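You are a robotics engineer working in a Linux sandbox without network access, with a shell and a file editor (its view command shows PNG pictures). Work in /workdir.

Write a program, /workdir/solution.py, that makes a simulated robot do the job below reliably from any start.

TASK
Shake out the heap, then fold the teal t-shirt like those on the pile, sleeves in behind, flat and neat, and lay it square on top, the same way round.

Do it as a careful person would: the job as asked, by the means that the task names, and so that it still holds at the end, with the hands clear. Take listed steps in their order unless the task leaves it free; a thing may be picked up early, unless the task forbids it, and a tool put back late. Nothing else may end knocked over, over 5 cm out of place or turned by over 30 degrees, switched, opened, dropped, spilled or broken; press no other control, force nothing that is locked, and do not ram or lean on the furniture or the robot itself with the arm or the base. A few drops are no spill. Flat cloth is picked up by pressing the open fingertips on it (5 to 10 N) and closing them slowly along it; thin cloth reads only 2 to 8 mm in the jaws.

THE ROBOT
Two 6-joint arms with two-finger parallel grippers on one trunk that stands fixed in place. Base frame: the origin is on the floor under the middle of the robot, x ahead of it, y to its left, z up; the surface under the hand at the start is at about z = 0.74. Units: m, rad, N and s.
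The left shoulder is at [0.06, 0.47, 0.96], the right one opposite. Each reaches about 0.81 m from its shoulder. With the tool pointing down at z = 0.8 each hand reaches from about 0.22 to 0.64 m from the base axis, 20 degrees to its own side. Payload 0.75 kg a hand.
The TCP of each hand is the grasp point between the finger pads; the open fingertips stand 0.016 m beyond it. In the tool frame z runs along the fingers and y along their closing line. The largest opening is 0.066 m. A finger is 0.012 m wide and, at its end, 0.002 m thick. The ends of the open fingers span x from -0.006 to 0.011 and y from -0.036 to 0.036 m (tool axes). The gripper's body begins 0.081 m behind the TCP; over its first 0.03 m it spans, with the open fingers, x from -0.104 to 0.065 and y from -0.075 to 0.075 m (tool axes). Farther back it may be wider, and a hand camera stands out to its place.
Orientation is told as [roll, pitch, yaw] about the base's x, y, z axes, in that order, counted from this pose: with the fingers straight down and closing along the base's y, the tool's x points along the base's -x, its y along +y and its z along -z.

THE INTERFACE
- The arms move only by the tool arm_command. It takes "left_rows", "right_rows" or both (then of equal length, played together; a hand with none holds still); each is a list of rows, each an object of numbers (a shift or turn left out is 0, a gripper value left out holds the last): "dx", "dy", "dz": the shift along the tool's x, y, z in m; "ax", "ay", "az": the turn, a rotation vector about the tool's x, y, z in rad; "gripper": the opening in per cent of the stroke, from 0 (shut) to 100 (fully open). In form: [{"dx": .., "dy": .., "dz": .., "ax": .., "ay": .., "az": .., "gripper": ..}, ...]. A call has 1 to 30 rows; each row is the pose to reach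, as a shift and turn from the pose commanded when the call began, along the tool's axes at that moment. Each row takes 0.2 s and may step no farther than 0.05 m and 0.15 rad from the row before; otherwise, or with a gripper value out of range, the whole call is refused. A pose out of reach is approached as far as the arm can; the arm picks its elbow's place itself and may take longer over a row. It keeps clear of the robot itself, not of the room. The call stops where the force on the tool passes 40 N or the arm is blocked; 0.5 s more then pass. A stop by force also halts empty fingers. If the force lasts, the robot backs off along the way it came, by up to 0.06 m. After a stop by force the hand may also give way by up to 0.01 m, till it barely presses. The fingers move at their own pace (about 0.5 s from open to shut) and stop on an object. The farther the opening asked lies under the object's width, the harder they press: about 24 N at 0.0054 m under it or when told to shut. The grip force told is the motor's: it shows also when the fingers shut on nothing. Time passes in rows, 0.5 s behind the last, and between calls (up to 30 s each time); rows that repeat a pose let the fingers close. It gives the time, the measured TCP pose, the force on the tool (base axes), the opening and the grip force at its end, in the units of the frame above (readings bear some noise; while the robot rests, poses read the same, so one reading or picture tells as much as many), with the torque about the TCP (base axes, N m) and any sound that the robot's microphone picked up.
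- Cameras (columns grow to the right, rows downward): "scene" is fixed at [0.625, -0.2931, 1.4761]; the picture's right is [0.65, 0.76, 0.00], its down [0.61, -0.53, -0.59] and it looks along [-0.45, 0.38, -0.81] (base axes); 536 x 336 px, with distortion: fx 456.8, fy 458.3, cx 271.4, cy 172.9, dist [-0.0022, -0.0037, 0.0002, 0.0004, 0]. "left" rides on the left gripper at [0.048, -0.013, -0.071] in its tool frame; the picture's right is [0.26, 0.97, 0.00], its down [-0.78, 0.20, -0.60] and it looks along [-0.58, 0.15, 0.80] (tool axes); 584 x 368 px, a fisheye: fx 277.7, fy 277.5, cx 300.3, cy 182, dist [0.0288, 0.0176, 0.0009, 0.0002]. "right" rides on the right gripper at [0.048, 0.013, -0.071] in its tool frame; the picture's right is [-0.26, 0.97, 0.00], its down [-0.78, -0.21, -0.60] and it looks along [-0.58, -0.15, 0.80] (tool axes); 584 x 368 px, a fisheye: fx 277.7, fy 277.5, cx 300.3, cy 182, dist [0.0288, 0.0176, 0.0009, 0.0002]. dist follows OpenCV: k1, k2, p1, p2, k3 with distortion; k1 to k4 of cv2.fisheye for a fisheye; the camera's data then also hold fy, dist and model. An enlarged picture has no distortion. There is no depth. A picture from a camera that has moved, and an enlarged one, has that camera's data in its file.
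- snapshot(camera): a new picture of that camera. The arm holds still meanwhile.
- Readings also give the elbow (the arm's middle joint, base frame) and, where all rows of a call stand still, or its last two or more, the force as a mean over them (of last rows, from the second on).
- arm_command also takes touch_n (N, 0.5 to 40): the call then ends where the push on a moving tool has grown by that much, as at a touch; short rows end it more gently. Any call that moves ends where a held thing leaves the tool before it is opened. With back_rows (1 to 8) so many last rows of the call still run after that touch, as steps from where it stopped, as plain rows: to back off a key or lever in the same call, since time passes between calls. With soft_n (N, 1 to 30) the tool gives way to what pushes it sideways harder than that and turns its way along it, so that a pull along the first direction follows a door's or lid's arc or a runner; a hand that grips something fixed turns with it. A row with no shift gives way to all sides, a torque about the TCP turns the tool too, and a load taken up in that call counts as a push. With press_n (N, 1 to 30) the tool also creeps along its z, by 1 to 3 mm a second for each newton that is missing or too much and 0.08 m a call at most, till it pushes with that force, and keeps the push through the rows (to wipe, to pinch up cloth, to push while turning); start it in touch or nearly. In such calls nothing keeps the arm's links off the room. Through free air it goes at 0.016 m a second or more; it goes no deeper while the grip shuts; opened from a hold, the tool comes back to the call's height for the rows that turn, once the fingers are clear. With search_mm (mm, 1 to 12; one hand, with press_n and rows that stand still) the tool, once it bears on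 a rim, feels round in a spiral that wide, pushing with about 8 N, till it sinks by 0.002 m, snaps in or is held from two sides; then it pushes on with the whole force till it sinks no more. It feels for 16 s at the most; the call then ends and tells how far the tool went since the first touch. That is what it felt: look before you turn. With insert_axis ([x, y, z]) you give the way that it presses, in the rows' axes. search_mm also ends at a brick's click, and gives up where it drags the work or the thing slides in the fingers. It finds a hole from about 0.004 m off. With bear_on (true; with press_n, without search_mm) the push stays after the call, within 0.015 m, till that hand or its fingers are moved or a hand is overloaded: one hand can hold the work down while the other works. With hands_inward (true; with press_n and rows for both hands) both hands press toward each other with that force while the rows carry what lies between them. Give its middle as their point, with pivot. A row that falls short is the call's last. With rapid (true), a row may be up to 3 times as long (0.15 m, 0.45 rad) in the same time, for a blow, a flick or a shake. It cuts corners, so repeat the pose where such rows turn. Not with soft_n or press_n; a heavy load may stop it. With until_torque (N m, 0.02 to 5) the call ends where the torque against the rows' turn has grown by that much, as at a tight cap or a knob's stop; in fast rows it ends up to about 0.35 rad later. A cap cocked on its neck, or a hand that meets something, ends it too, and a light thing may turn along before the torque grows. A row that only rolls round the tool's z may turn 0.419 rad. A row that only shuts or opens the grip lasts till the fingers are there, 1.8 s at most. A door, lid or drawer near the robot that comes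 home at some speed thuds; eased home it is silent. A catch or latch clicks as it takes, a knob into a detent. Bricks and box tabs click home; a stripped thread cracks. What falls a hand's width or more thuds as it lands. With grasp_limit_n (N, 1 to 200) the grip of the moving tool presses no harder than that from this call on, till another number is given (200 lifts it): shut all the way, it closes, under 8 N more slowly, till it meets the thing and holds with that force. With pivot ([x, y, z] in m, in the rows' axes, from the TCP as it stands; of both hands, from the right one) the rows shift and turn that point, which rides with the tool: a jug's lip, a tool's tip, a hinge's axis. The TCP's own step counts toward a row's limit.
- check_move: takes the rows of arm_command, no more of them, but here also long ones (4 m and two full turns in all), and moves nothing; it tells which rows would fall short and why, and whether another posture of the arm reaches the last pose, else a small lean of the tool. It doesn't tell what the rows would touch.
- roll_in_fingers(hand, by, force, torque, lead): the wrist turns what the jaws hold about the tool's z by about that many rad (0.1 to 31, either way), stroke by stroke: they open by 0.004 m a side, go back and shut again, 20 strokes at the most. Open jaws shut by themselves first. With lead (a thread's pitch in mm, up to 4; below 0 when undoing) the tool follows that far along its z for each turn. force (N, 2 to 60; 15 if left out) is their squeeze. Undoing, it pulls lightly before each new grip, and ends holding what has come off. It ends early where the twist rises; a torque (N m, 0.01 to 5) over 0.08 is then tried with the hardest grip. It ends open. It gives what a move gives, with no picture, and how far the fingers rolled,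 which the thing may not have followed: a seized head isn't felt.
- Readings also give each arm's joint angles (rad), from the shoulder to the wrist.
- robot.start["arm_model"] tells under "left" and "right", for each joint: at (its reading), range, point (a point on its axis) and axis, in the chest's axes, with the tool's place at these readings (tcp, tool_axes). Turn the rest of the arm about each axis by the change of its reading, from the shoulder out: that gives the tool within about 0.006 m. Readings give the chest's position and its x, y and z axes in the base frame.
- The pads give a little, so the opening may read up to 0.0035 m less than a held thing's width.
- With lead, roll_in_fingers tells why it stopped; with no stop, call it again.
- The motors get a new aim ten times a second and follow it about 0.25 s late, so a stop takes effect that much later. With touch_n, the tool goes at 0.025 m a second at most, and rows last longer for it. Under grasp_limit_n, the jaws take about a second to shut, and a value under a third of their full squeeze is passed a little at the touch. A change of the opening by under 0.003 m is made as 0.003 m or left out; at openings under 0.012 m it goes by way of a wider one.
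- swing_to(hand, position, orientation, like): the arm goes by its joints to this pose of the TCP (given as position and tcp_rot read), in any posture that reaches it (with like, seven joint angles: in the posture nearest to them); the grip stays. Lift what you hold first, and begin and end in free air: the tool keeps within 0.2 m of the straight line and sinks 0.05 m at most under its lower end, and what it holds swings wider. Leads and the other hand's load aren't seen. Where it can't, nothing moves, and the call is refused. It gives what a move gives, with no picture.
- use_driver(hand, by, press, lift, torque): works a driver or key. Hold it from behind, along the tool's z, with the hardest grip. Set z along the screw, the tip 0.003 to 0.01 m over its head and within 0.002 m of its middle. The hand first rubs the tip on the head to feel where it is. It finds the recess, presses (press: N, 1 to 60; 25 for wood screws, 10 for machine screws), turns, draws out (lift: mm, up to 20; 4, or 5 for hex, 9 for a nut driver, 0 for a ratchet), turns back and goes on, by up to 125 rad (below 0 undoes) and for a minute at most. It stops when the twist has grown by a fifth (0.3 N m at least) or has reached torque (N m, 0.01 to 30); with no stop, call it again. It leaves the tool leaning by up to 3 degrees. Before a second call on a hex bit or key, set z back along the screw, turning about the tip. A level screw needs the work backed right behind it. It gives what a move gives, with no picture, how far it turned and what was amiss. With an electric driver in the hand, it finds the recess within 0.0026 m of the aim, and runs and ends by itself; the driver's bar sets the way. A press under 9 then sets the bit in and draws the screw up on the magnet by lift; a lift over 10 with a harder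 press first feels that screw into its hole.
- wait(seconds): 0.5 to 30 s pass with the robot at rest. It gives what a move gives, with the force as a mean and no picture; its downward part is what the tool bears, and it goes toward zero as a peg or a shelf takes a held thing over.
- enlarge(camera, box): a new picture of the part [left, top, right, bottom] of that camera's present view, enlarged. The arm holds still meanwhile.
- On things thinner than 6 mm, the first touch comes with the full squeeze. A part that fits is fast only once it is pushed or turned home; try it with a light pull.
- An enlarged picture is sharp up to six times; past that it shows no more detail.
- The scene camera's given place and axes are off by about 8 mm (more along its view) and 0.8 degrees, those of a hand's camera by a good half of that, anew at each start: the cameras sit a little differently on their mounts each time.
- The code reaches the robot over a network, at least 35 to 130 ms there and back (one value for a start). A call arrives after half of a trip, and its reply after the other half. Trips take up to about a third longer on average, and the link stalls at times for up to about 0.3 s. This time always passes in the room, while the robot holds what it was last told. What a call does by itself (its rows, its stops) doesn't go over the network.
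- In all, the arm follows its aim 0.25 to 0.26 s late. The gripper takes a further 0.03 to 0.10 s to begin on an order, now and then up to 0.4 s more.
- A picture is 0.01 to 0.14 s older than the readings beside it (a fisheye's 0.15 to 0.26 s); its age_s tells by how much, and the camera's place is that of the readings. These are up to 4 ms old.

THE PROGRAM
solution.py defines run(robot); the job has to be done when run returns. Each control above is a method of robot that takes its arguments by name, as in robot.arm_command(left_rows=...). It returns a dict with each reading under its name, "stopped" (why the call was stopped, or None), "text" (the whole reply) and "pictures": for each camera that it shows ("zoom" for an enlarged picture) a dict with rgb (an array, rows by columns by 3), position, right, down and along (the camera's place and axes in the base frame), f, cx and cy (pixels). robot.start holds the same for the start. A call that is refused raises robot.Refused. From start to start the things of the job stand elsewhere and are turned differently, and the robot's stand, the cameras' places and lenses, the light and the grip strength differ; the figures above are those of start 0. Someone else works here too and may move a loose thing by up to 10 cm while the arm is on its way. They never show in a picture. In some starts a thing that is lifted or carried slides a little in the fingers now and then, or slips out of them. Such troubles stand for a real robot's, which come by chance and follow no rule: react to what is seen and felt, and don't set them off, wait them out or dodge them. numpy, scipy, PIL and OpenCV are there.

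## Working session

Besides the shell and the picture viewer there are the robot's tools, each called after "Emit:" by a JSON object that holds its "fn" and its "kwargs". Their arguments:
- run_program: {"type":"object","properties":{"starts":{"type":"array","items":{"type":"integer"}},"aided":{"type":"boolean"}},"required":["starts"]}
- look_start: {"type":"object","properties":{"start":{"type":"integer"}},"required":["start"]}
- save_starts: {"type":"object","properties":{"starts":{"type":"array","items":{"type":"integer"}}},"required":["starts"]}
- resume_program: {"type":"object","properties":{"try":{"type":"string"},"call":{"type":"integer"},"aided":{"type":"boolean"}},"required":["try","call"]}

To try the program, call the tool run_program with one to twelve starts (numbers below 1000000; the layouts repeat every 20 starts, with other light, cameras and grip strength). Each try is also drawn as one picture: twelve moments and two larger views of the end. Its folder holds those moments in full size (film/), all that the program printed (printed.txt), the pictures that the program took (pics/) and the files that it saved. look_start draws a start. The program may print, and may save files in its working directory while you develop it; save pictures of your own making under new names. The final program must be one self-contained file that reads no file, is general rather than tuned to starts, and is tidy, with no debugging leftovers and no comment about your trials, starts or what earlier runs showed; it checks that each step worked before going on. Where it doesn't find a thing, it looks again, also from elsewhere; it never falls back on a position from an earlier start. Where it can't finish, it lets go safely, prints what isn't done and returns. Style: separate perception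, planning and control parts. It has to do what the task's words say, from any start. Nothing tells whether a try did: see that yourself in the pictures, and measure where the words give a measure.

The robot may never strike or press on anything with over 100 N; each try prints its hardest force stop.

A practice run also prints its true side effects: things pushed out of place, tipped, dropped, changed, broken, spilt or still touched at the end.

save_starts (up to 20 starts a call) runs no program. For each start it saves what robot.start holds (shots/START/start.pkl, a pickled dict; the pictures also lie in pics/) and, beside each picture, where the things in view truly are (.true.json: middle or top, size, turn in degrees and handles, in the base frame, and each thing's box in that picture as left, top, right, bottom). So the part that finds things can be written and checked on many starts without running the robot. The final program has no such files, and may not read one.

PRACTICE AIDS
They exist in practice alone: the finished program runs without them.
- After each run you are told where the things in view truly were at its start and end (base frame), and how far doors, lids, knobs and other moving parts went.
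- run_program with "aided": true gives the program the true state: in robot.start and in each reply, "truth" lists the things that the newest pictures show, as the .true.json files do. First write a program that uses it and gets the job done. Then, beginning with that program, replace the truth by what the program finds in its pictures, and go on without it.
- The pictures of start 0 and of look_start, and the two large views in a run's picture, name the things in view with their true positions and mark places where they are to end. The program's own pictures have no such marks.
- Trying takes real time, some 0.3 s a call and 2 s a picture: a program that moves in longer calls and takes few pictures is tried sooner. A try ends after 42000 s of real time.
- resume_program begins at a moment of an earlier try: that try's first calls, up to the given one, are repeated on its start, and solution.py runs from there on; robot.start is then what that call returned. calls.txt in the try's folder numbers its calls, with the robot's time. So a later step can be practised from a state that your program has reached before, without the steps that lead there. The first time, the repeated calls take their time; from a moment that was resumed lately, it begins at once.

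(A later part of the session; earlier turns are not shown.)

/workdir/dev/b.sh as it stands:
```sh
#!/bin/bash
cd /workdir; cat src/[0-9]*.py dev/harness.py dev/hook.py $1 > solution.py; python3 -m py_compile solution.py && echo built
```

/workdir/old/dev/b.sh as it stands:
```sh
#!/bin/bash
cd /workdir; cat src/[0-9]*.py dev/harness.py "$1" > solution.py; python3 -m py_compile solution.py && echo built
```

```bash
cd /workdir && cat src/20_shirt.py
```

```text
# ======================================================================================
# Perception: the pile and the shirt
# ======================================================================================

TABLE = Grid((0.15, 0.95), (-0.68, 0.56), 0.002)
SIDES = (1, -1)  # left and right of a heading


class Frame:
    """A place on the table with a heading. Its coordinates run ahead and to the left."""

    def __init__(self, origin, angle):
        self.origin, self.angle = np.array(origin, float), float(wrap(angle))
        self.axes = np.array([direction(angle), normal(direction(angle))])

    def world(self, local):
        return self.origin + np.asarray(local, float) @ self.axes

    def local(self, world):
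        return (np.asarray(world, float) - self.origin) @ self.axes.T


class Block(Frame):
    """A folded shirt or a pile of them, heading the way of its collar."""

    def __init__(self, origin, angle, length, width, height=0.0):
        super().__init__(origin, angle)
        self.length, self.width, self.height = length, width, height

    def corners(self, margin=0.0):
        half = np.array([self.length, self.width]) / 2 + margin
        return self.world(half * [[1, 1], [1, -1], [-1, -1], [-1, 1]])

    def clearance(self, points):
        """How far the points lie outside the edges; negative inside."""
        beyond = np.abs(self.local(points)) - np.array([self.length, self.width]) / 2
        return np.linalg.norm(np.maximum(beyond, 0), axis=-1) + np.minimum(beyond.max(-1), 0)


def resample(polyline, step):
    run = np.append(0, np.cumsum(np.linalg.norm(np.diff(polyline, axis=0), axis=1)))
    return np.stack([np.interp(np.arange(0, run[-1], step), run, column) for column in polyline.T], 1)


def teal_cells(views, grid, height):
    """The cells that are teal in every view that sees them, on a level above the table."""
    teal, seen = np.ones(grid.shape, bool), np.zeros(grid.shape, bool)
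    for view in views:
        colours, detail = view.plan(grid, height)
        teal &= is_teal(cv2.GaussianBlur(colours, (0, 0), 1)) | (detail <= 0)
        seen |= detail > 0
    return teal & seen


def regions(grid, cells, smallest=0.008):
    """The connected regions of some size, with their holes filled, the largest first."""
    solid = grid.morph(ndimage.binary_fill_holes(grid.morph(cells, cv2.MORPH_CLOSE, 0.002)), cv2.MORPH_OPEN, 0.005)
    labels, count = ndimage.label(solid)
    found = [labels == label for label in range(1, count + 1)]
    return sorted((region for region in found if grid.area(region) > smallest), key=lambda r: -r.sum())


class Cloth:
    """A region of teal cloth with its outline, which runs anticlockwise, and its print."""

    STEP = 0.002

    def __init__(self, grid, region, teal):
        self.grid, self.region = grid, region
        self.area, self.centre = grid.area(region), grid.xy[region].mean(0)
        rough = ndimage.gaussian_filter1d(grid.outline(region), 0.002 / grid.step, axis=0, mode="wrap")
        if cv2.contourArea(rough.astype(np.float32), oriented=True) < 0:
            rough = rough[::-1]
        self.outline = resample(np.vstack([rough, rough[:1]]), self.STEP)
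        self.depth = grid.step * (ndimage.distance_transform_edt(region) - ndimage.distance_transform_edt(~region))
        self.printed = grid.xy[grid.morph(~teal & (self.depth > 0.006), cv2.MORPH_OPEN, 0.003)]
        self.print_area = len(self.printed) * grid.step ** 2

    def extreme(self, way):
        return self.outline[np.argmax(self.outline @ way)]

    def farthest_from(self, point):
        return self.outline[np.argmax(np.linalg.norm(self.outline - point, axis=1))]

    def edge_grip(self, point):
        """A place to pinch just inside the outline, where it passes nearest to the point."""
        return self.inset(self.outline[np.argmin(np.linalg.norm(self.outline - point, axis=1))], 0.013)

    def tips(self):
        """The corners that stand out of the outline, the sharpest first."""
        disc = self.grid.disc(0.035).astype(np.float32)
        cover = cv2.filter2D(self.region.astype(np.float32), -1, disc / disc.sum(), borderType=cv2.BORDER_CONSTANT)
        share = self.grid.sample(cover, self.outline)
        found = np.flatnonzero((share == ndimage.minimum_filter1d(share, 41, mode="wrap")) & (share < 0.44))
        return self.outline[found[np.argsort(share[found])]]

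    def covers(self, polygon):
        """The share of the polygon that lies under the cloth."""
        within = self.grid.area(self.region & self.grid.fill(polygon))
        return within / cv2.contourArea(polygon.astype(np.float32))

    def inset(self, point, distance):
        """The point moved from the outline into the cloth around it."""
        cells = self.grid.xy[self.region]
        near = cells[np.linalg.norm(cells - point, axis=1) < 0.04]
        return point + distance * unit(near.mean(0) - point)

    def as_block(self, collar_way):
        """The rectangle that the outline follows, heading as near to collar_way as it can."""
        centre, _, degrees = cv2.minAreaRect(self.outline.astype(np.float32) * 1000)
        angle = heading(collar_way) + wrap(np.radians(degrees) - heading(collar_way), np.pi / 2)
        start = [*np.array(centre) / 1000, angle, *np.ptp(Frame((0, 0), angle).local(self.outline), axis=0)]
        fit = least_squares(lambda v: Block(v[:2], *v[2:]).clearance(self.outline), start,
                            loss="cauchy", f_scale=0.005).x
        peaks = Frame(fit[:2], fit[2]).local(self.outline)[:, 0].max() - fit[3] / 2
        return Block(fit[:2] + direction(fit[2]) * peaks / 2, fit[2], fit[3] + peaks, fit[4])

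    def edges(self, frame, start, end):
        """How far to the left of the frame's axis its two edges lie between two places along it."""
        ahead, left = frame.local(self.grid.xy[self.region]).T
        slices = [left[np.abs(ahead - place) < 0.003] for place in np.linspace(start, end, 5)]
        slices = [part for part in slices if len(part)] or [np.zeros(1)]
        return {side: side * float(np.median([np.max(side * part) for part in slices])) for side in SIDES}


def height_of(views, point):
    """The height above the table at which two views agree on the markings about the point."""
    grid = Grid(point[0] + np.array([-0.05, 0.05]), point[1] + np.array([-0.05, 0.05]), 0.002)
    heights = np.arange(0.0, 0.13, 0.002)
    return float(heights[np.argmax([
        cv2.matchTemplate(*(view.plan(grid, height)[0] for view in views[:2]), cv2.TM_CCOEFF_NORMED)[0, 0]
        for height in heights])])


def find_pile(views, known=None):
    """The pile of folded shirts where it lies free, else None; with known, the one like it."""
    teal = teal_cells(views, TABLE, known.height if known else 0.03)
    found = []
    for region in regions(TABLE, teal, 0.02):
        cloth = Cloth(TABLE, region, teal)
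        if cloth.print_area < 0.0008:
            continue
        pile = cloth.as_block(cloth.centre - cloth.printed.mean(0))
        misfit = np.percentile(np.abs(pile.clearance(cloth.outline)), 70)
        if known is None and misfit < 0.01:
            pile.height = height_of(views, cloth.printed.mean(0))
            found.append((misfit, pile))
        elif misfit < 0.01 and max(abs(pile.length - known.length), abs(pile.width - known.width)) < 0.015:
            pile.height = known.height
            found.append((np.linalg.norm(pile.origin - known.origin), pile))
    score, pile = min(found, key=lambda item: item[0], default=(np.inf, None))
    return pile if score < 0.15 else None


def find_cloth(views, grid, height, pile=None):
    """The largest region of teal cloth, beside the pile if that is given, or None."""
    teal = teal_cells(views, grid, height)
    found = regions(grid, teal & ~grid.fill(pile.corners(0.015)) if pile else teal)
    return Cloth(grid, found[0], teal) if found else None


# The flat shirt, from the middle between the collar's peaks: ahead is where the collar points.
NECKLINE = np.array([[-0.008, 0.0], [-0.007, 0.025], [-0.003, 0.044], [0.0, 0.052], [-0.016, 0.064]])
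SHOULDER = np.array([[-0.016, 0.064], [-0.046, 0.132]])
ARMHOLE = np.array([[-0.052, 0.132], [-0.085, 0.128], [-0.122, 0.131], [-0.157, 0.142]])
BACK_COLLAR = np.array([[-0.022, 0.0], [-0.021, 0.025], [-0.017, 0.045]])
FRONT_COLLAR = np.array([[-0.062, 0.0], [-0.058, 0.022], [-0.047, 0.042], [-0.03, 0.055]])
SIDE = np.array([[-0.22, 0.153], [-0.425, 0.145]])
HEM = np.array([[-0.43, 0.0], [-0.43, 0.135]])
CUFF = np.array([[-0.113, 0.234], [-0.191, 0.181]])
SLEEVE = np.vstack([[-0.075, 0.175], CUFF, [-0.175, 0.165]])
CHEST = np.array([-0.16, 0.0])


def on_side(part, side):
    return np.asarray(part) * [1, side]


def both_sides(part, step):
    return np.vstack([resample(on_side(part, side), step) for side in SIDES])


class Stitching:
    """How much each spot of the cloth looks like a seam, for each way that it may run."""

    WAYS = 12

    def __init__(self, views, cloth):
        self.grid = cloth.grid
        inner = (cloth.depth > 0.003).astype(np.float32)
        rows, columns = self.grid.step * np.mgrid[-22:23, -22:23]
        strength = np.zeros((self.WAYS, *self.grid.shape), np.float32)
        for view in views:
            colours, detail = view.plan(self.grid, 0.005)
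            valid = inner * cv2.erode((is_teal(colours) & (detail > 0)).astype(np.uint8), np.ones((5, 5), np.uint8))
            if valid.sum() < 1000:
                continue
            shade = np.log(colours[..., 1:].sum(-1, dtype=np.float32) + 8)
            mean = cv2.GaussianBlur(shade * valid, (0, 0), 2.5) / (cv2.GaussianBlur(valid, (0, 0), 2.5) + 1e-3)
            relief = np.clip(shade - mean, -0.05, 0.05) * valid
            waves = []
            for way in map(direction, np.arange(self.WAYS) * np.pi / self.WAYS):
                along, across = rows * way[0] + columns * way[1], columns * way[0] - rows * way[1]
                kernel = np.exp(-(along / 0.011) ** 2 - (across / 0.006) ** 2 + 2j * np.pi * across / 0.0055)
                waves.append(np.hypot(*(cv2.filter2D(relief, -1, part) for part in (kernel.real, kernel.imag))))
            strength = np.maximum(strength, waves / np.median(np.array(waves)[:, valid > 0]))
        self.seam = np.array([cv2.dilate(np.clip((s - 3) / 3, 0, 1), self.grid.disc(0.005)) for s in strength])

    def along(self, curves):
        """The share of each curve (its points along the last axis but one) that follows a seam."""
        steps = np.gradient(curves, axis=-2)
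        ways = np.round(np.arctan2(steps[..., 1], steps[..., 0]) * self.WAYS / np.pi).astype(int) % self.WAYS
        cells = np.clip(np.round(self.grid.cells(curves)).astype(int), 0, np.array(self.grid.shape) - 1)
        return self.seam[ways, cells[..., 0], cells[..., 1]].mean(-1)


def fit_pattern(pattern, pieces):
    """Lays the pattern on each piece: a function that carries other points along, turns, misfits."""
    model, data = pattern @ [1, 1j], pieces @ [1, 1j]
    middle, middles = model.mean(), data.mean(1, keepdims=True)
    turns = np.exp(1j * np.angle((data - middles) @ np.conj(model - middle)))[:, None]

    def carry(points):
        moved = middles + turns * (points @ [1, 1j] - middle)
        return np.stack([moved.real, moved.imag], -1)

    return carry, np.angle(turns[:, 0]), np.sqrt(np.mean(np.sum((carry(pattern) - pieces) ** 2, -1), 1))


class Yoke(Frame):
    """The stretch of the outline that looks most like the collar between both shoulders."""

    def __init__(self, cloth, stitching):
        outline, count = cloth.outline, len(cloth.outline)
        half = resample(np.vstack([NECKLINE, SHOULDER[1:]]), cloth.STEP)

        def fit(indices):
            pattern = half[np.abs(indices)] * np.stack([np.ones(len(indices)), np.sign(indices)], 1)
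            return fit_pattern(pattern, outline[(np.arange(count)[:, None] + indices) % count])

        carry, angles, misfit = fit(np.arange(-40, 41))
        back, front = (np.mean([stitching.along(carry(resample(on_side(collar, side), 0.004))) for side in SIDES], 0)
                       for collar in (BACK_COLLAR, FRONT_COLLAR))
        terms = {"neck": np.clip(1.5 - misfit / 0.004, -1, 1), "collar": np.maximum(back, front)}
        for side in SIDES:
            carry_side, side_angles, side_misfit = fit(side * np.arange(34, len(half)))
            armhole = resample(on_side(ARMHOLE, side), 0.004)
            terms["armhole", side] = np.max([stitching.along(carry_side(armhole + [0, shift] + np.outer(
                armhole[:, 0] - armhole[0, 0], [0, slant]))) for shift in (-0.016, -0.008, 0, 0.008)
                for slant in (-0.3, -0.15, 0, 0.15, 0.3)], 0)
            terms["shoulder", side] = -np.clip((wrap(side_angles - angles) / 0.7) ** 2
                                               + (side_misfit / 0.008) ** 2, 0, 0.7)
        scores = sum(terms.values())
        best = int(np.argmax(scores))
        super().__init__(carry(np.zeros((1, 2)))[best, 0], angles[best])
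        self.score, self.scores, self.terms = float(scores[best]), scores, {k: v[best] for k, v in terms.items()}
        self.front_collar, self.back_collar = front[best], back[best]
        self.shoulders = [cloth.edge_grip(outline[(best + side * 68) % count]) for side in SIDES]


class Flat(Frame):
    """The flat shirt's pattern laid over the cloth, and how well each of its edges is met."""

    PARTS = {"shoulders": np.vstack([NECKLINE, SHOULDER[1:]]), "sides": SIDE, "hem": HEM}

    def __init__(self, cloth, stitching, headings):
        parts = {name: both_sides(part, 0.01) for name, part in self.PARTS.items()}
        pattern = np.vstack(list(parts.values()))

        def gaps(values, points=pattern):
            return cloth.grid.sample(cloth.depth, Frame(values[:2], values[2]).world(points))

        def seams(values):
            frame = Frame(values[:2], values[2])
            return np.mean([max(stitching.along(frame.world(resample(on_side(ARMHOLE, side), 0.004) + [0, shift]))
                                for shift in (-0.016, -0.008, 0, 0.008, 0.016)) for side in SIDES])

        fits = [least_squares(gaps, [*cloth.centre + 0.21 * direction(angle), angle], loss="cauchy", f_scale=0.008,
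                              x_scale=[1, 1, 5], max_nfev=25).x for angle in headings]
        best = max(fits, key=lambda v: np.mean(1 / (1 + (gaps(v) / 0.01) ** 2)) + 0.3 * seams(v))
        super().__init__(best[:2], best[2])
        self.met = {name: float(np.mean(np.abs(gaps(best, points)) < 0.015)) for name, points in parts.items()}
        self.seams = float(seams(best))
        corners = [cloth.extreme(self.axes.T @ [-1, side]) for side in SIDES]
        self.hem_width = float(np.linalg.norm(corners[0] - corners[1]))
        self.hem = [corner + self.axes.T @ [0.012, -0.015 * side] for corner, side in zip(corners, SIDES)]
        self.shoulders = [cloth.edge_grip(self.world([-0.04, 0.124 * side])) for side in SIDES]


class Shirt:
    """What one look tells of the unfolded shirt; laid_to is where its collar was laid to point, if it was."""

    def __init__(self, views, cloth, laid_to=None):
        stitching = Stitching(views, cloth)
        as_laid = laid_to is not None and cloth.area > 0.092
        self.cloth, self.yoke = cloth, Yoke(cloth, stitching)
        self.flat = Flat(cloth, stitching, [laid_to] if as_laid else np.arange(12) * np.pi / 6)
        self.lies_flat = as_laid or (cloth.area > 0.105 and self.flat.met["sides"] > 0.7 and self.flat.seams > 0.3)
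        self.shows_hem = self.lies_flat and 0.19 < self.flat.hem_width < 0.33
        self.shows_yoke = cloth.area > 0.055 and self.yoke.score > 1.75
        self.frame = self.flat if self.lies_flat else self.yoke
        on_chest = np.sum(np.linalg.norm(cloth.printed - self.frame.world(CHEST), axis=1) < 0.07)
        self.face_up = on_chest * cloth.grid.step ** 2 > 0.0012 or (
            not self.lies_flat and self.yoke.front_collar > self.yoke.back_collar)

    def hem_is_straight(self):
        return self.shows_hem and self.flat.hem_width > 0.255 and min(self.flat.met["hem"], self.flat.met["sides"]) > 0.85

    def is_smooth(self, strict=True):
        """Whether it lies face down with all its edges in place."""
        collar_out = self.yoke.terms["neck"] > 0.4 and np.linalg.norm(self.yoke.origin - self.flat.origin) < 0.02
        return (self.shows_hem and not self.face_up and self.flat.hem_width > 0.245 and (collar_out or not strict)
                and min(self.flat.met.values()) > (0.85 if strict else 0.7))

    def sleeve_out(self, side):
        """The share of the sleeve's place that it fills."""
        return self.cloth.covers(self.flat.world(on_side(SLEEVE, side)))
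```

```bash
cd /workdir && cat src/40_control.py && cat dev/sheet.py dev/ld.py dev/harness.py
```

```text
# ======================================================================================
# Control
# ======================================================================================

FRICTION_LAG = np.array([0.0034, 0.0107, 0.0075, 0.002, 0.001, 0.006])
STROKE = 0.066


class Arm:
    """What is known of one arm: its calibration, its readings and its last command."""

    def __init__(self, hand):
        self.hand = hand
        self.linkage = LINKAGE[hand]
        self.offsets = np.zeros(6)  # true joint angles less the readings
        self.mount = np.zeros(6)  # turn and shift of the camera on its mount
        self.lag = np.zeros(6)  # how far the joints trail their aim
        self.joints = self.width = self.force = None
        self.command = None  # the commanded pose, in the terms of the readings
        self.sure = False  # whether the command is known rather than guessed
        self.goal = None  # the true pose that the command stands for

    def read(self, reply):
        self.joints = np.array(reply[self.hand + "_joint angles"])[Linkage.JOINTS]
        self.width = reply[self.hand + "_width"]
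        self.force = np.array(reply[self.hand + "_wrist_force"])

    def pose(self):
        return self.linkage.forward(self.joints + self.offsets)

    def tip(self):
        return self.pose()[0]

    def guess_command(self):
        self.command = self.linkage.forward(self.joints - self.linkage.sag(self.joints) + self.lag)
        self.goal = self.pose()

    def commands_for(self, poses):
        """Commands that take the true fingertips through the poses, allowing for sag and friction."""
        previous, commands = self.linkage.inverse(*self.goal), []
        for pose in poses:
            q = self.linkage.inverse(*pose)
            self.lag = np.clip(self.lag + q - previous, -FRICTION_LAG, FRICTION_LAG)
            previous = q
            commands.append(self.linkage.forward(q - self.offsets - self.linkage.sag(q) + self.lag))
        return commands


def step_between(a, b):
    """Shift of the TCP and turn from the pose a to the pose b, along the axes of a."""
    shift = b[0] - a[0] - TIP * (b[1][:, 2] - a[1][:, 2])
    return a[1].T @ shift, rot_vector(a[1].T @ b[1])


def row_between(a, b):
    return dict(zip(("dx", "dy", "dz", "ax", "ay", "az"), map(float, np.concatenate(step_between(a, b)))))


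def pose_between(a, b, share):
    return a[0] + share * (b[0] - a[0]), a[1] @ rot_about(share * step_between(a, b)[1])


def sample_paths(arms, paths, speed, turn_rate):
    """Poses, one a row, that lead the fingertips of the hands through their waypoints in step.

    A waypoint is (fingertip position, tool axes); axes of None keep those before.
    """
    fine = {}
    for hand, waypoints in paths.items():
        tip, axes = arms[hand].goal
        fine[hand] = [(tip, axes)]
        for next_tip, next_axes in waypoints:
            next_axes = axes if next_axes is None else next_axes
            turn = rot_vector(axes.T @ next_axes)
            for share in np.linspace(0, 1, 13 if len(waypoints) < 6 else 5)[1:]:
                point = tip + share * (next_tip - tip)
                fine[hand].append((point, LINKAGE[hand].lean_to_reach(point, axes @ rot_about(turn * share))))
            tip, axes = np.asarray(next_tip, float), next_axes
    cost = np.max([[max(np.linalg.norm(b[0] - a[0]) / speed,
                        np.linalg.norm(rot_vector(a[1].T @ b[1])) / turn_rate)
                    for a, b in zip(poses, poses[1:])] for poses in fine.values()], axis=0)
    clock = np.append(0, np.cumsum(cost + 1e-9))
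    count = max(1, int(np.ceil(clock[-1] / 0.2)))
    places = np.interp(np.arange(1, count + 1) / count * clock[-1], clock, np.arange(len(clock)))
    spans = np.minimum(places.astype(int), len(clock) - 2)
    return {hand: [pose_between(poses[i], poses[i + 1], place - i) for i, place in zip(spans, places)]
            for hand, poses in fine.items()}


class Body:
    """Moves the hands in true base coordinates."""

    def __init__(self, robot):
        self.robot = robot
        self.arms = {hand: Arm(hand) for hand in HANDS}
        self.read(robot.start)
        for arm in self.arms.values():
            arm.guess_command()

    def read(self, reply):
        for arm in self.arms.values():
            arm.read(reply)

    def send(self, rows, **options):
        """Plays rows; tells whether they ran to their end."""
        reply = self.robot.arm_command(**{hand + "_rows": r for hand, r in rows.items()}, **options)
        self.read(reply)
        whole = not reply["stopped"] and "as far as the arm can" not in reply["text"]
        exact = whole and "press_n" not in options
        for hand in rows:
            arm = self.arms[hand]
            if not (exact and arm.sure):
                arm.guess_command()
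            arm.sure = exact and (arm.sure or arm.tip()[2] > TABLE_Z + 0.015)
        return whole

    def play(self, poses, opening=None, rapid=False):
        """Takes the hands through the poses, one a row; a step too long for a row is split."""
        waiting = {hand: self.arms[hand].commands_for(path) for hand, path in poses.items()}
        longest = np.array([0.049, 0.147]) * (3 if rapid else 1)
        while any(waiting.values()):
            rows = {hand: [] for hand in poses}
            origins = {hand: self.arms[hand].command for hand in poses}
            for _ in range(30):
                if not any(waiting.values()):
                    break
                parts = int(np.ceil(1e-6 + max(
                    np.max(np.linalg.norm(step_between(self.arms[hand].command, queue[0]), axis=1) / longest)
                    for hand, queue in waiting.items())))
                for hand, queue in waiting.items():
                    arm = self.arms[hand]
                    arm.command = queue.pop(0) if parts == 1 else pose_between(arm.command, queue[0], 1 / parts)
                    rows[hand].append(row_between(origins[hand], arm.command))
            for hand in poses:
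                self.arms[hand].goal = poses[hand][-1]
                if opening and hand in opening:
                    rows[hand][0]["gripper"] = 100 * opening[hand] / STROKE
            if not self.send(rows, **({"rapid": True} if rapid else {})):
                raise Trouble("an arm was stopped on its way")

    def move(self, paths, speed=0.2, opening=None, rest=0):
        """Leads the fingertips through waypoints, both hands in step, and rests for some rows."""
        rapid = speed > 0.22
        poses = sample_paths(self.arms, paths, speed, 1.9 if rapid else 0.64)
        self.play({hand: path + [path[-1]] * rest for hand, path in poses.items()}, opening, rapid)

    def travel(self, goals, opening=None, rest=0):
        """Brisk move of empty hands, each by its joints to one pose, never lower than its ends."""
        paths = {}
        for hand, (tip, axes) in goals.items():
            linkage, start = LINKAGE[hand], self.arms[hand].goal
            ends = linkage.inverse(*start), linkage.inverse(tip, linkage.lean_to_reach(tip, axes))
            paths[hand] = [linkage.forward(q) for q in np.linspace(*ends, 9)[1:]]
            for point, _ in paths[hand]:
                point[2] = max(point[2], min(tip[2], start[0][2]))
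        self.move(paths, 0.5, opening, rest)

    def grip(self, hands, width, **options):
        self.send({hand: [{"gripper": 100 * width / STROKE}] for hand in hands}, **options)

    def play_gripping(self, poses, widths):
        """Takes the hands through a few close poses, one a row, each with its own opening."""
        rows = {}
        for hand, path in poses.items():
            arm = self.arms[hand]
            commands = arm.commands_for(path)
            rows[hand] = [dict(row_between(arm.command, command), gripper=100 * width / STROKE)
                          for command, width in zip(commands, widths)]
            arm.command, arm.goal = commands[-1], path[-1]
        self.send(rows)

    def wait(self, seconds):
        self.read(self.robot.wait(seconds=seconds))

    def picture(self, hand, box=None):
        arm = self.arms[hand]
        if box:
            view = View(hand, arm.joints, self.robot.enlarge(camera=hand, box=box)["pictures"]["zoom"])
        else:
            view = View(hand, arm.joints, self.robot.snapshot(camera=hand)["pictures"][hand])
        view.place(arm.offsets, arm.mount)
        return view
# usage: sheet.py scale cols pattern... : one tile for each look, re-running perception
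exec(open('/workdir/dev/ld.py').read())
def tile(f,sc,box=None,annot=True):
    V,c,p,t,x=load_look(f); cen=(x['outline'].min(0)+x['outline'].max(0))/2; h=box or 0.27
    g=Grid(cen[0]+np.array([-h,h]),cen[1]+np.array([-h,h]),0.001/sc); v=max(V,key=lambda v:v.plan(g,x['height'])[1].sum())
    fine=Grid(cen[0]+np.array([-h,h]),cen[1]+np.array([-h,h]),min(0.001,0.001/sc)); col,d=v.plan(fine,x['height']); col=col*(d>0)[...,None]
    L=np.log(col[...,1:].sum(-1,dtype=np.float32)+8); m=is_teal(col).astype(np.float32); mean=cv2.GaussianBlur(L*m,(0,0),14)/(cv2.GaussianBlur(m,(0,0),14)+1e-3)
    e=np.clip(150+255*1.6*(L-mean),0,255); col=np.where(m[...,None]>0,(e[...,None]*[0.6,1,1]),col).astype(np.uint8); col=cv2.resize(col,g.shape[::-1],interpolation=cv2.INTER_AREA)
    pts=[] if not t else [(q,k) for q,k in zip(t['own_corners']+[t['neck']],[(0,255,0),(0,255,0),(255,0,255),(255,0,255),(0,255,255)])]; txt=f.split('start')[1].split('/')[0]+':'+f[-7:-4]; lines=[]
    if annot and x['height']<0.005 and c:
        s=Shirt(V,c); txt+=f" y{s.yoke.score:.1f} {'F'*int(s.lies_flat)}{'H'*int(s.shows_hem)}{'U'*int(s.face_up)}{'S'*int(s.is_smooth())} a{c.area:.3f}"
        if s.shows_yoke: pts+=[(q,(0,0,255)) for q in s.yoke.shoulders]
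        if s.shows_hem: pts+=[(q,(0,0,255)) for q in s.flat.hem]
    return draw(col,g,pts,lines,txt)
def sheet(I,cols,name='/workdir/m.png'):
    h=max(i.shape[0] for i in I); w=max(i.shape[1] for i in I); R=-(-len(I)//cols); out=np.zeros((R*h,cols*w,3),np.uint8)
    for k,i in enumerate(I): out[k//cols*h:k//cols*h+i.shape[0],k%cols*w:k%cols*w+i.shape[1]]=i
    cv2.imwrite(name,out); print(len(I),out.shape)
if __name__=='__main__':
    sc=float(sys.argv[1]); cols=int(sys.argv[2]); box=float(os.environ.get('BOX',0.27))
    sheet([tile(f,sc,box) for p in sys.argv[3:] for f in sorted(glob.glob(p))],cols,os.environ.get('OUT','/workdir/m.png'))
import sys,glob
src=''.join(open(f).read() for f in sorted(glob.glob('/workdir/src/[0-9]*.py')))+open('/workdir/dev/harness.py').read()
exec(compile(src,'all','exec'))


# ---- development harness ----
import os, pickle, time, json, traceback
np.set_printoptions(precision=3, suppress=True, linewidth=200)
class Rec:
    def __init__(s, robot, n0=0):
        s._r=robot; s.start=robot.start; s.Refused=robot.Refused; s.n=n0; s.f=open('log.txt','w'); s.clock=0; s.t0=time.time(); s.truth=robot.start.get('truth'); s.pf=open('log.pkl','wb'); s.things={}
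    def __getattr__(s,name):
        def f(**k):
            t=time.time(); o=getattr(s._r,name)(**k); s.n+=1; s.clock=o.get('clock',s.clock)
            if o.get('truth'):
                s.truth=o['truth']; s.things.update({x['name']+(str(x['centre'][2]>0.76) if x['name'].startswith('folded') else ''):x for x in s.truth if 'shirt' in x['name']})
            hs=[h for h in HANDS if h+'_rows' in k]
            line=f"{s.n} {name} t={s.clock} real={time.time()-t:.0f} "+' '.join(f"{a}={v}" for a,v in k.items() if 'rows' not in a)+(f" STOP={o['stopped']}" if o.get('stopped') else '')
            for h in hs: line+=f" | {h[0]} n={len(k[h+'_rows'])} {o[h+'_position']} F={o[h+'_wrist_force']} w={o[h+'_width']}"
            extra=[l for l in o['text'].split('\n') if not l.startswith(('clock','left_','right_','chest','left joints','right joints','taken'))]
            s.f.write(line+' '+' ; '.join(extra)+'\n'); s.f.flush()
            pickle.dump((s.n,name,k,{a:v for a,v in o.items() if a not in('pictures','text')}),s.pf); s.pf.flush()
            return o
        return f
    def note(s,*a): s.f.write('  # '+' '.join(str(x) for x in a)+'\n'); s.f.flush()
    def shirt(s):
        return s.things.get('teal t-shirt')
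def checkpoint(obj,body):
    r=body.robot; body.robot=None
    pickle.dump({'arms':{h:{k:v for k,v in a.__dict__.items() if k!='linkage'} for h,a in body.arms.items()},'obj':obj,'tip':True},open(f'state_{r.n}.pkl','wb')); body.robot=r; r.note('checkpoint',r.n)
def restore(robot,run,n):
    d=pickle.load(open(f'/workdir/runs/{run}/state_{n}.pkl','rb')); body=Body.__new__(Body); body.robot=Rec(robot,n); body.arms={h:Arm(h) for h in HANDS}
    for h in HANDS: body.arms[h].__dict__.update(d['arms'][h])
    if not d.get('tip'):
        for a in body.arms.values(): a.command,a.goal=[(p+TIP*R[:,2],R) for p,R in (a.command,a.goal)]
    return body,d['obj']
DG=Grid((0.14,0.94),(-0.68,0.52),0.002)
def mosaic(views,grid=DG,height=0.004):
    acc=0;w=0
    for v in views:
        c,d=v.plan(grid,height); d=(d/300)**4; acc=acc+c*d[...,None]; w=w+d
    return (acc/np.maximum(w,1e-9)[...,None]).astype(np.uint8)
def draw(rgb,grid=DG,pts=(),lines=(),text=''):
    im=np.ascontiguousarray(rgb[...,::-1])
    for x in np.arange(-1,1.2,0.1):
        r,c=np.round(grid.cells([x,x])).astype(int)
        if 0<=r<im.shape[0]: im[r,::8]=255; cv2.putText(im,'%.1f'%x,(0,r),0,0.35,(0,255,255))
        if 0<=c<im.shape[1]: im[::8,c]=255; cv2.putText(im,'%.1f'%x,(c,10),0,0.35,(0,255,255))
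    for L,col in lines: cv2.polylines(im,[np.round(grid.cells(np.array(L)[:,:2])[:,::-1]).astype(np.int32)],True,col,1)
    for p,col in pts: cv2.circle(im,tuple(int(v) for v in grid.cells(np.array(p[:2]))[::-1]),4,col,1 if col!=(0,0,255) else 2)
    cv2.putText(im,text,(25,im.shape[0]-8),0,0.5,(255,255,255)); return im
def truth_pts(r):
    t=r.shirt()
    return [] if not t else [(p,c) for p,c in zip(t['own_corners']+[t['neck']],[(0,255,0),(0,255,0),(255,0,255),(255,0,255),(0,255,255)])]
def save_views(r,views,tag,**k):
    pickle.dump(([v.__dict__ for v in views],r.truth),open(f'views_{r.n:03d}_{tag}.pkl','wb'))
    cv2.imwrite(f'top_{r.n:03d}_{tag}.jpg',draw(mosaic(views),pts=truth_pts(r)+k.get('pts',[]),lines=k.get('lines',()),text=f'{r.n} {tag}'))
def load_views(path):
    D=pickle.load(open(path,'rb')); return mk_views(D[0]),D[1]
def mk_views(L):
    out=[]
    for d in L: v=View.__new__(View); v.__dict__.update(d); out.append(v)
    return out
def load_look(path):
    L,t,x=pickle.load(open(path,'rb')); V=mk_views(L); p=Block.__new__(Block); p.__dict__.update(x['pile']); lo,hi=x['outline'].min(0)-0.025,x['outline'].max(0)+0.025
    c=find_cloth(V,Grid((lo[0],hi[0]),(lo[1],hi[1]),0.001),x['height'],None if x['on_pile'] else p); x['wide']=mk_views(x['wide'])
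    return V,c,p,next((a for a in t if a['name']=='teal t-shirt'),None),x
def enhance(rgb,s=12,k=5):
    g=np.log(rgb[...,1].astype(np.float32)+rgb[...,2]+8); m=is_teal(rgb).astype(np.float32)
    mean=cv2.GaussianBlur(g*m,(0,0),s)/(cv2.GaussianBlur(m,(0,0),s)+1e-3)
    e=np.clip(128+255*k*(g-mean)*0.5,0,255).astype(np.uint8)
    return np.where(m[...,None]>0,e[...,None],rgb)
```

```bash
cd /workdir && cat > dev/v35.py <<'EOF'
def vary(n):
    VARIANT.update([dict(),dict(trail_at=0.15,trail_top=0.10),dict(trail_top=0.14),dict(flank_first=False)][n%4])
EOF
dev/b.sh dev/v35.py && cp -r src old/v035
```

```text
built
```

Emit:
{"fn": "run_program", "kwargs": {"starts": [0,1,2,3,4,5,6,7,8,9,10,11], "aided": true}}

```text
start 0: the program ran to its end; ended at 91 s after 57 calls; force stops 0; side effects: none; picture: runs/035_start0/film.png
truly, at the start (base frame, m): teal t-shirt middle [0.455, -0.054, 0.771], its own corners (two of the hem, then the upper outer ends) [[0.464, -0.014, 0.741], [0.483, -0.064, 0.742], [0.467, -0.174, 0.741], [0.399, -0.017, 0.741]], the middle of its top edge [0.455, -0.078, 0.783], 20% lying open; folded teal t-shirt middle [0.411, 0.292, 0.771], turned -75.0 degrees; folded teal t-shirt middle [0.421, 0.305, 0.75], turned -78.0 degrees
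truly, at the end (base frame, m): teal t-shirt middle [0.408, -0.111, 0.777], its own corners (two of the hem, then the upper outer ends) [[0.429, -0.062, 0.741], [0.371, -0.155, 0.742], [0.411, -0.143, 0.826], [0.388, -0.051, 0.741]], the middle of its top edge [0.33, -0.069, 0.747], 16% lying open
Not done: an arm was stopped on its way.

start 1: the program ran to its end; ended at 369 s after 247 calls; force stops 0; side effects: none; picture: runs/035_start1/film.png
truly, at the start (base frame, m): teal t-shirt middle [0.463, -0.061, 0.772], its own corners (two of the hem, then the upper outer ends) [[0.376, -0.068, 0.742], [0.449, -0.056, 0.741], [0.509, -0.159, 0.741], [0.405, 0.015, 0.741]], the middle of its top edge [0.551, -0.084, 0.742], 21% lying open; folded teal t-shirt middle [0.454, 0.253, 0.771], turned -82.0 degrees; folded teal t-shirt middle [0.465, 0.264, 0.75], turned -84.0 degrees
truly, at the end (base frame, m): teal t-shirt middle [0.473, -0.174, 0.749], its own corners (two of the hem, then the upper outer ends) [[0.589, 0.039, 0.758], [0.723, -0.141, 0.753], [0.428, -0.322, 0.753], [0.335, -0.182, 0.777]], the middle of its top edge [0.341, -0.304, 0.742], 59% lying open; folded teal t-shirt middle [0.45, 0.257, 0.771], turned -79.0 degrees; folded teal t-shirt middle [0.465, 0.264, 0.75], turned -84.0 degrees
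Not done: the cloth could not be pinched.

start 2: the program ran to its end; ended at 270 s after 175 calls; force stops 0; side effects: none; picture: runs/035_start2/film.png
truly, at the start (base frame, m): teal t-shirt middle [0.455, -0.054, 0.771], its own corners (two of the hem, then the upper outer ends) [[0.464, -0.014, 0.741], [0.483, -0.064, 0.742], [0.467, -0.174, 0.741], [0.399, -0.017, 0.741]], the middle of its top edge [0.455, -0.078, 0.783], 20% lying open; folded teal t-shirt middle [0.479, 0.263, 0.771], turned -107.0 degrees; folded teal t-shirt middle [0.489, 0.265, 0.75], turned -109.0 degrees
truly, at the end (base frame, m): teal t-shirt middle [0.452, -0.044, 0.749], its own corners (two of the hem, then the upper outer ends) [[0.648, 0.13, 0.742], [0.668, -0.167, 0.75], [0.353, -0.155, 0.741], [0.33, -0.017, 0.751]], the middle of its top edge [0.301, -0.115, 0.742], 68% lying open; folded teal t-shirt middle [0.478, 0.264, 0.771], turned -106.0 degrees; folded teal t-shirt middle [0.489, 0.265, 0.75], turned -109.0 degrees
Not done: the cloth could not be pinched.

start 3: the program ran to its end; ended at 402 s after 243 calls; force stops 0; side effects: none; picture: runs/035_start3/film.png
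truly, at the start (base frame, m): teal t-shirt middle [0.464, -0.061, 0.772], its own corners (two of the hem, then the upper outer ends) [[0.376, -0.068, 0.742], [0.449, -0.056, 0.741], [0.509, -0.159, 0.741], [0.405, 0.015, 0.741]], the middle of its top edge [0.551, -0.084, 0.742], 21% lying open; folded teal t-shirt middle [0.474, 0.243, 0.771], turned -65.0 degrees; folded teal t-shirt middle [0.482, 0.249, 0.75], turned -68.0 degrees
truly, at the end (base frame, m): teal t-shirt middle [0.433, -0.083, 0.745], its own corners (two of the hem, then the upper outer ends) [[0.605, 0.106, 0.742], [0.68, -0.178, 0.754], [0.395, -0.33, 0.741], [0.33, 0.091, 0.756]], the middle of its top edge [0.244, -0.123, 0.744], 90% lying open

start 4: the program ran to its end; ended at 297 s after 199 calls; force stops 0; side effects: none; picture: runs/035_start4/film.png
truly, at the start (base frame, m): teal t-shirt middle [0.455, -0.054, 0.771], its own corners (two of the hem, then the upper outer ends) [[0.464, -0.014, 0.741], [0.483, -0.064, 0.742], [0.467, -0.174, 0.741], [0.399, -0.017, 0.741]], the middle of its top edge [0.455, -0.078, 0.783], 20% lying open; folded teal t-shirt middle [0.432, 0.277, 0.771], turned -71.0 degrees; folded teal t-shirt middle [0.441, 0.287, 0.75], turned -74.0 degrees
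truly, at the end (base frame, m): teal t-shirt middle [0.44, -0.003, 0.75], its own corners (two of the hem, then the upper outer ends) [[0.673, 0.053, 0.742], [0.57, -0.204, 0.747], [0.289, -0.037, 0.741], [0.365, 0.065, 0.746]], the middle of its top edge [0.269, 0.053, 0.742], 60% lying open; folded teal t-shirt middle [0.432, 0.277, 0.771], turned -71.0 degrees; folded teal t-shirt middle [0.441, 0.287, 0.75], turned -74.0 degrees
Not done: the cloth could not be pinched.

start 5: the program ran to its end; ended at 386 s after 238 calls; force stops 0; side effects: none; picture: runs/035_start5/film.png
truly, at the start (base frame, m): teal t-shirt middle [0.475, -0.086, 0.771], its own corners (two of the hem, then the upper outer ends) [[0.466, -0.126, 0.741], [0.447, -0.076, 0.742], [0.463, 0.034, 0.741], [0.531, -0.123, 0.741]], the middle of its top edge [0.475, -0.062, 0.783], 20% lying open; folded teal t-shirt middle [0.475, 0.277, 0.771], turned -94.0 degrees; folded teal t-shirt middle [0.485, 0.276, 0.75], turned -97.0 degrees
truly, at the end (base frame, m): teal t-shirt middle [0.401, -0.262, 0.751], its own corners (two of the hem, then the upper outer ends) [[0.395, -0.067, 0.741], [0.328, -0.226, 0.742], [0.434, -0.507, 0.757], [0.329, -0.061, 0.754]], the middle of its top edge [0.456, -0.281, 0.758], 38% lying open

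start 6: the program ran to its end; ended at 449 s after 302 calls; force stops 0; side effects: none; picture: runs/035_start6/film.png
truly, at the start (base frame, m): teal t-shirt middle [0.455, -0.054, 0.771], its own corners (two of the hem, then the upper outer ends) [[0.464, -0.014, 0.741], [0.483, -0.064, 0.742], [0.467, -0.174, 0.741], [0.399, -0.017, 0.741]], the middle of its top edge [0.455, -0.078, 0.783], 20% lying open; folded teal t-shirt middle [0.469, 0.288, 0.771], turned -93.0 degrees; folded teal t-shirt middle [0.479, 0.288, 0.75], turned -96.0 degrees
truly, at the end (base frame, m): teal t-shirt middle [0.451, 0.292, 0.794], its own corners (two of the hem, then the upper outer ends) [[0.516, 0.343, 0.792], [0.502, 0.22, 0.793], [0.497, 0.276, 0.787], [0.459, 0.303, 0.793]], the middle of its top edge [0.573, 0.3, 0.787], 33% lying open

start 7: the program ran to its end; ended at 498 s after 311 calls; force stops 0; side effects: none; picture: runs/035_start7/film.png
truly, at the start (base frame, m): teal t-shirt middle [0.463, -0.061, 0.772], its own corners (two of the hem, then the upper outer ends) [[0.376, -0.068, 0.742], [0.449, -0.056, 0.741], [0.509, -0.159, 0.741], [0.405, 0.015, 0.741]], the middle of its top edge [0.551, -0.084, 0.742], 21% lying open; folded teal t-shirt middle [0.422, 0.251, 0.771], turned -101.0 degrees; folded teal t-shirt middle [0.431, 0.249, 0.75], turned -103.0 degrees
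truly, at the end (base frame, m): teal t-shirt middle [0.422, 0.248, 0.79], its own corners (two of the hem, then the upper outer ends) [[0.48, 0.353, 0.783], [0.468, 0.184, 0.792], [0.449, 0.156, 0.772], [0.425, 0.28, 0.79]], the middle of its top edge [0.534, 0.258, 0.777], 32% lying open

start 8: the program ran to its end; ended at 404 s after 278 calls; force stops 0; side effects: none; picture: runs/035_start8/film.png
truly, at the start (base frame, m): teal t-shirt middle [0.467, -0.079, 0.772], its own corners (two of the hem, then the upper outer ends) [[0.554, -0.071, 0.742], [0.481, -0.084, 0.741], [0.421, 0.019, 0.741], [0.525, -0.155, 0.741]], the middle of its top edge [0.379, -0.056, 0.742], 21% lying open; folded teal t-shirt middle [0.437, 0.271, 0.771], turned -104.0 degrees; folded teal t-shirt middle [0.446, 0.27, 0.75], turned -106.0 degrees
truly, at the end (base frame, m): teal t-shirt middle [0.42, 0.269, 0.798], its own corners (two of the hem, then the upper outer ends) [[0.505, 0.282, 0.79], [0.486, 0.219, 0.795], [0.427, 0.245, 0.787], [0.441, 0.317, 0.794]], the middle of its top edge [0.528, 0.254, 0.783], 28% lying open

start 9: the program ran to its end; ended at 357 s after 244 calls; force stops 0; side effects: none; picture: runs/035_start9/film.png
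truly, at the start (base frame, m): teal t-shirt middle [0.463, -0.061, 0.772], its own corners (two of the hem, then the upper outer ends) [[0.376, -0.068, 0.742], [0.449, -0.056, 0.741], [0.509, -0.159, 0.741], [0.405, 0.015, 0.741]], the middle of its top edge [0.551, -0.084, 0.742], 21% lying open; folded teal t-shirt middle [0.392, 0.261, 0.771], turned -85.0 degrees; folded teal t-shirt middle [0.404, 0.268, 0.75], turned -88.0 degrees
truly, at the end (base frame, m): teal t-shirt middle [0.378, 0.267, 0.796], its own corners (two of the hem, then the upper outer ends) [[0.411, 0.367, 0.774], [0.425, 0.198, 0.794], [0.413, 0.258, 0.787], [0.389, 0.367, 0.802]], the middle of its top edge [0.492, 0.288, 0.783], 32% lying open

start 10: the program ran to its end; ended at 196 s after 123 calls; force stops 0; side effects: none; picture: runs/035_start10/film.png
truly, at the start (base frame, m): teal t-shirt middle [0.467, -0.079, 0.772], its own corners (two of the hem, then the upper outer ends) [[0.554, -0.071, 0.742], [0.481, -0.084, 0.741], [0.421, 0.019, 0.741], [0.525, -0.155, 0.741]], the middle of its top edge [0.379, -0.056, 0.742], 21% lying open; folded teal t-shirt middle [0.453, 0.283, 0.771], turned -59.0 degrees; folded teal t-shirt middle [0.459, 0.288, 0.75], turned -61.0 degrees
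truly, at the end (base frame, m): teal t-shirt middle [0.418, -0.074, 0.746], its own corners (two of the hem, then the upper outer ends) [[0.587, 0.116, 0.745], [0.66, -0.179, 0.744], [0.372, -0.288, 0.743], [0.309, 0.101, 0.757]], the middle of its top edge [0.346, -0.074, 0.746], 77% lying open
Not done: an arm was stopped on its way.

start 11: the program ran to its end; ended at 375 s after 243 calls; force stops 0; side effects: none; picture: runs/035_start11/film.png
truly, at the start (base frame, m): teal t-shirt middle [0.463, -0.061, 0.772], its own corners (two of the hem, then the upper outer ends) [[0.376, -0.068, 0.742], [0.449, -0.056, 0.741], [0.509, -0.159, 0.741], [0.405, 0.015, 0.741]], the middle of its top edge [0.551, -0.084, 0.742], 21% lying open; folded teal t-shirt middle [0.416, 0.291, 0.771], turned -77.0 degrees; folded teal t-shirt middle [0.426, 0.304, 0.75], turned -80.0 degrees
truly, at the end (base frame, m): teal t-shirt middle [0.395, 0.289, 0.797], its own corners (two of the hem, then the upper outer ends) [[0.438, 0.385, 0.787], [0.458, 0.23, 0.793], [0.417, 0.323, 0.791], [0.421, 0.295, 0.792]], the middle of its top edge [0.508, 0.313, 0.785], 30% lying open
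```

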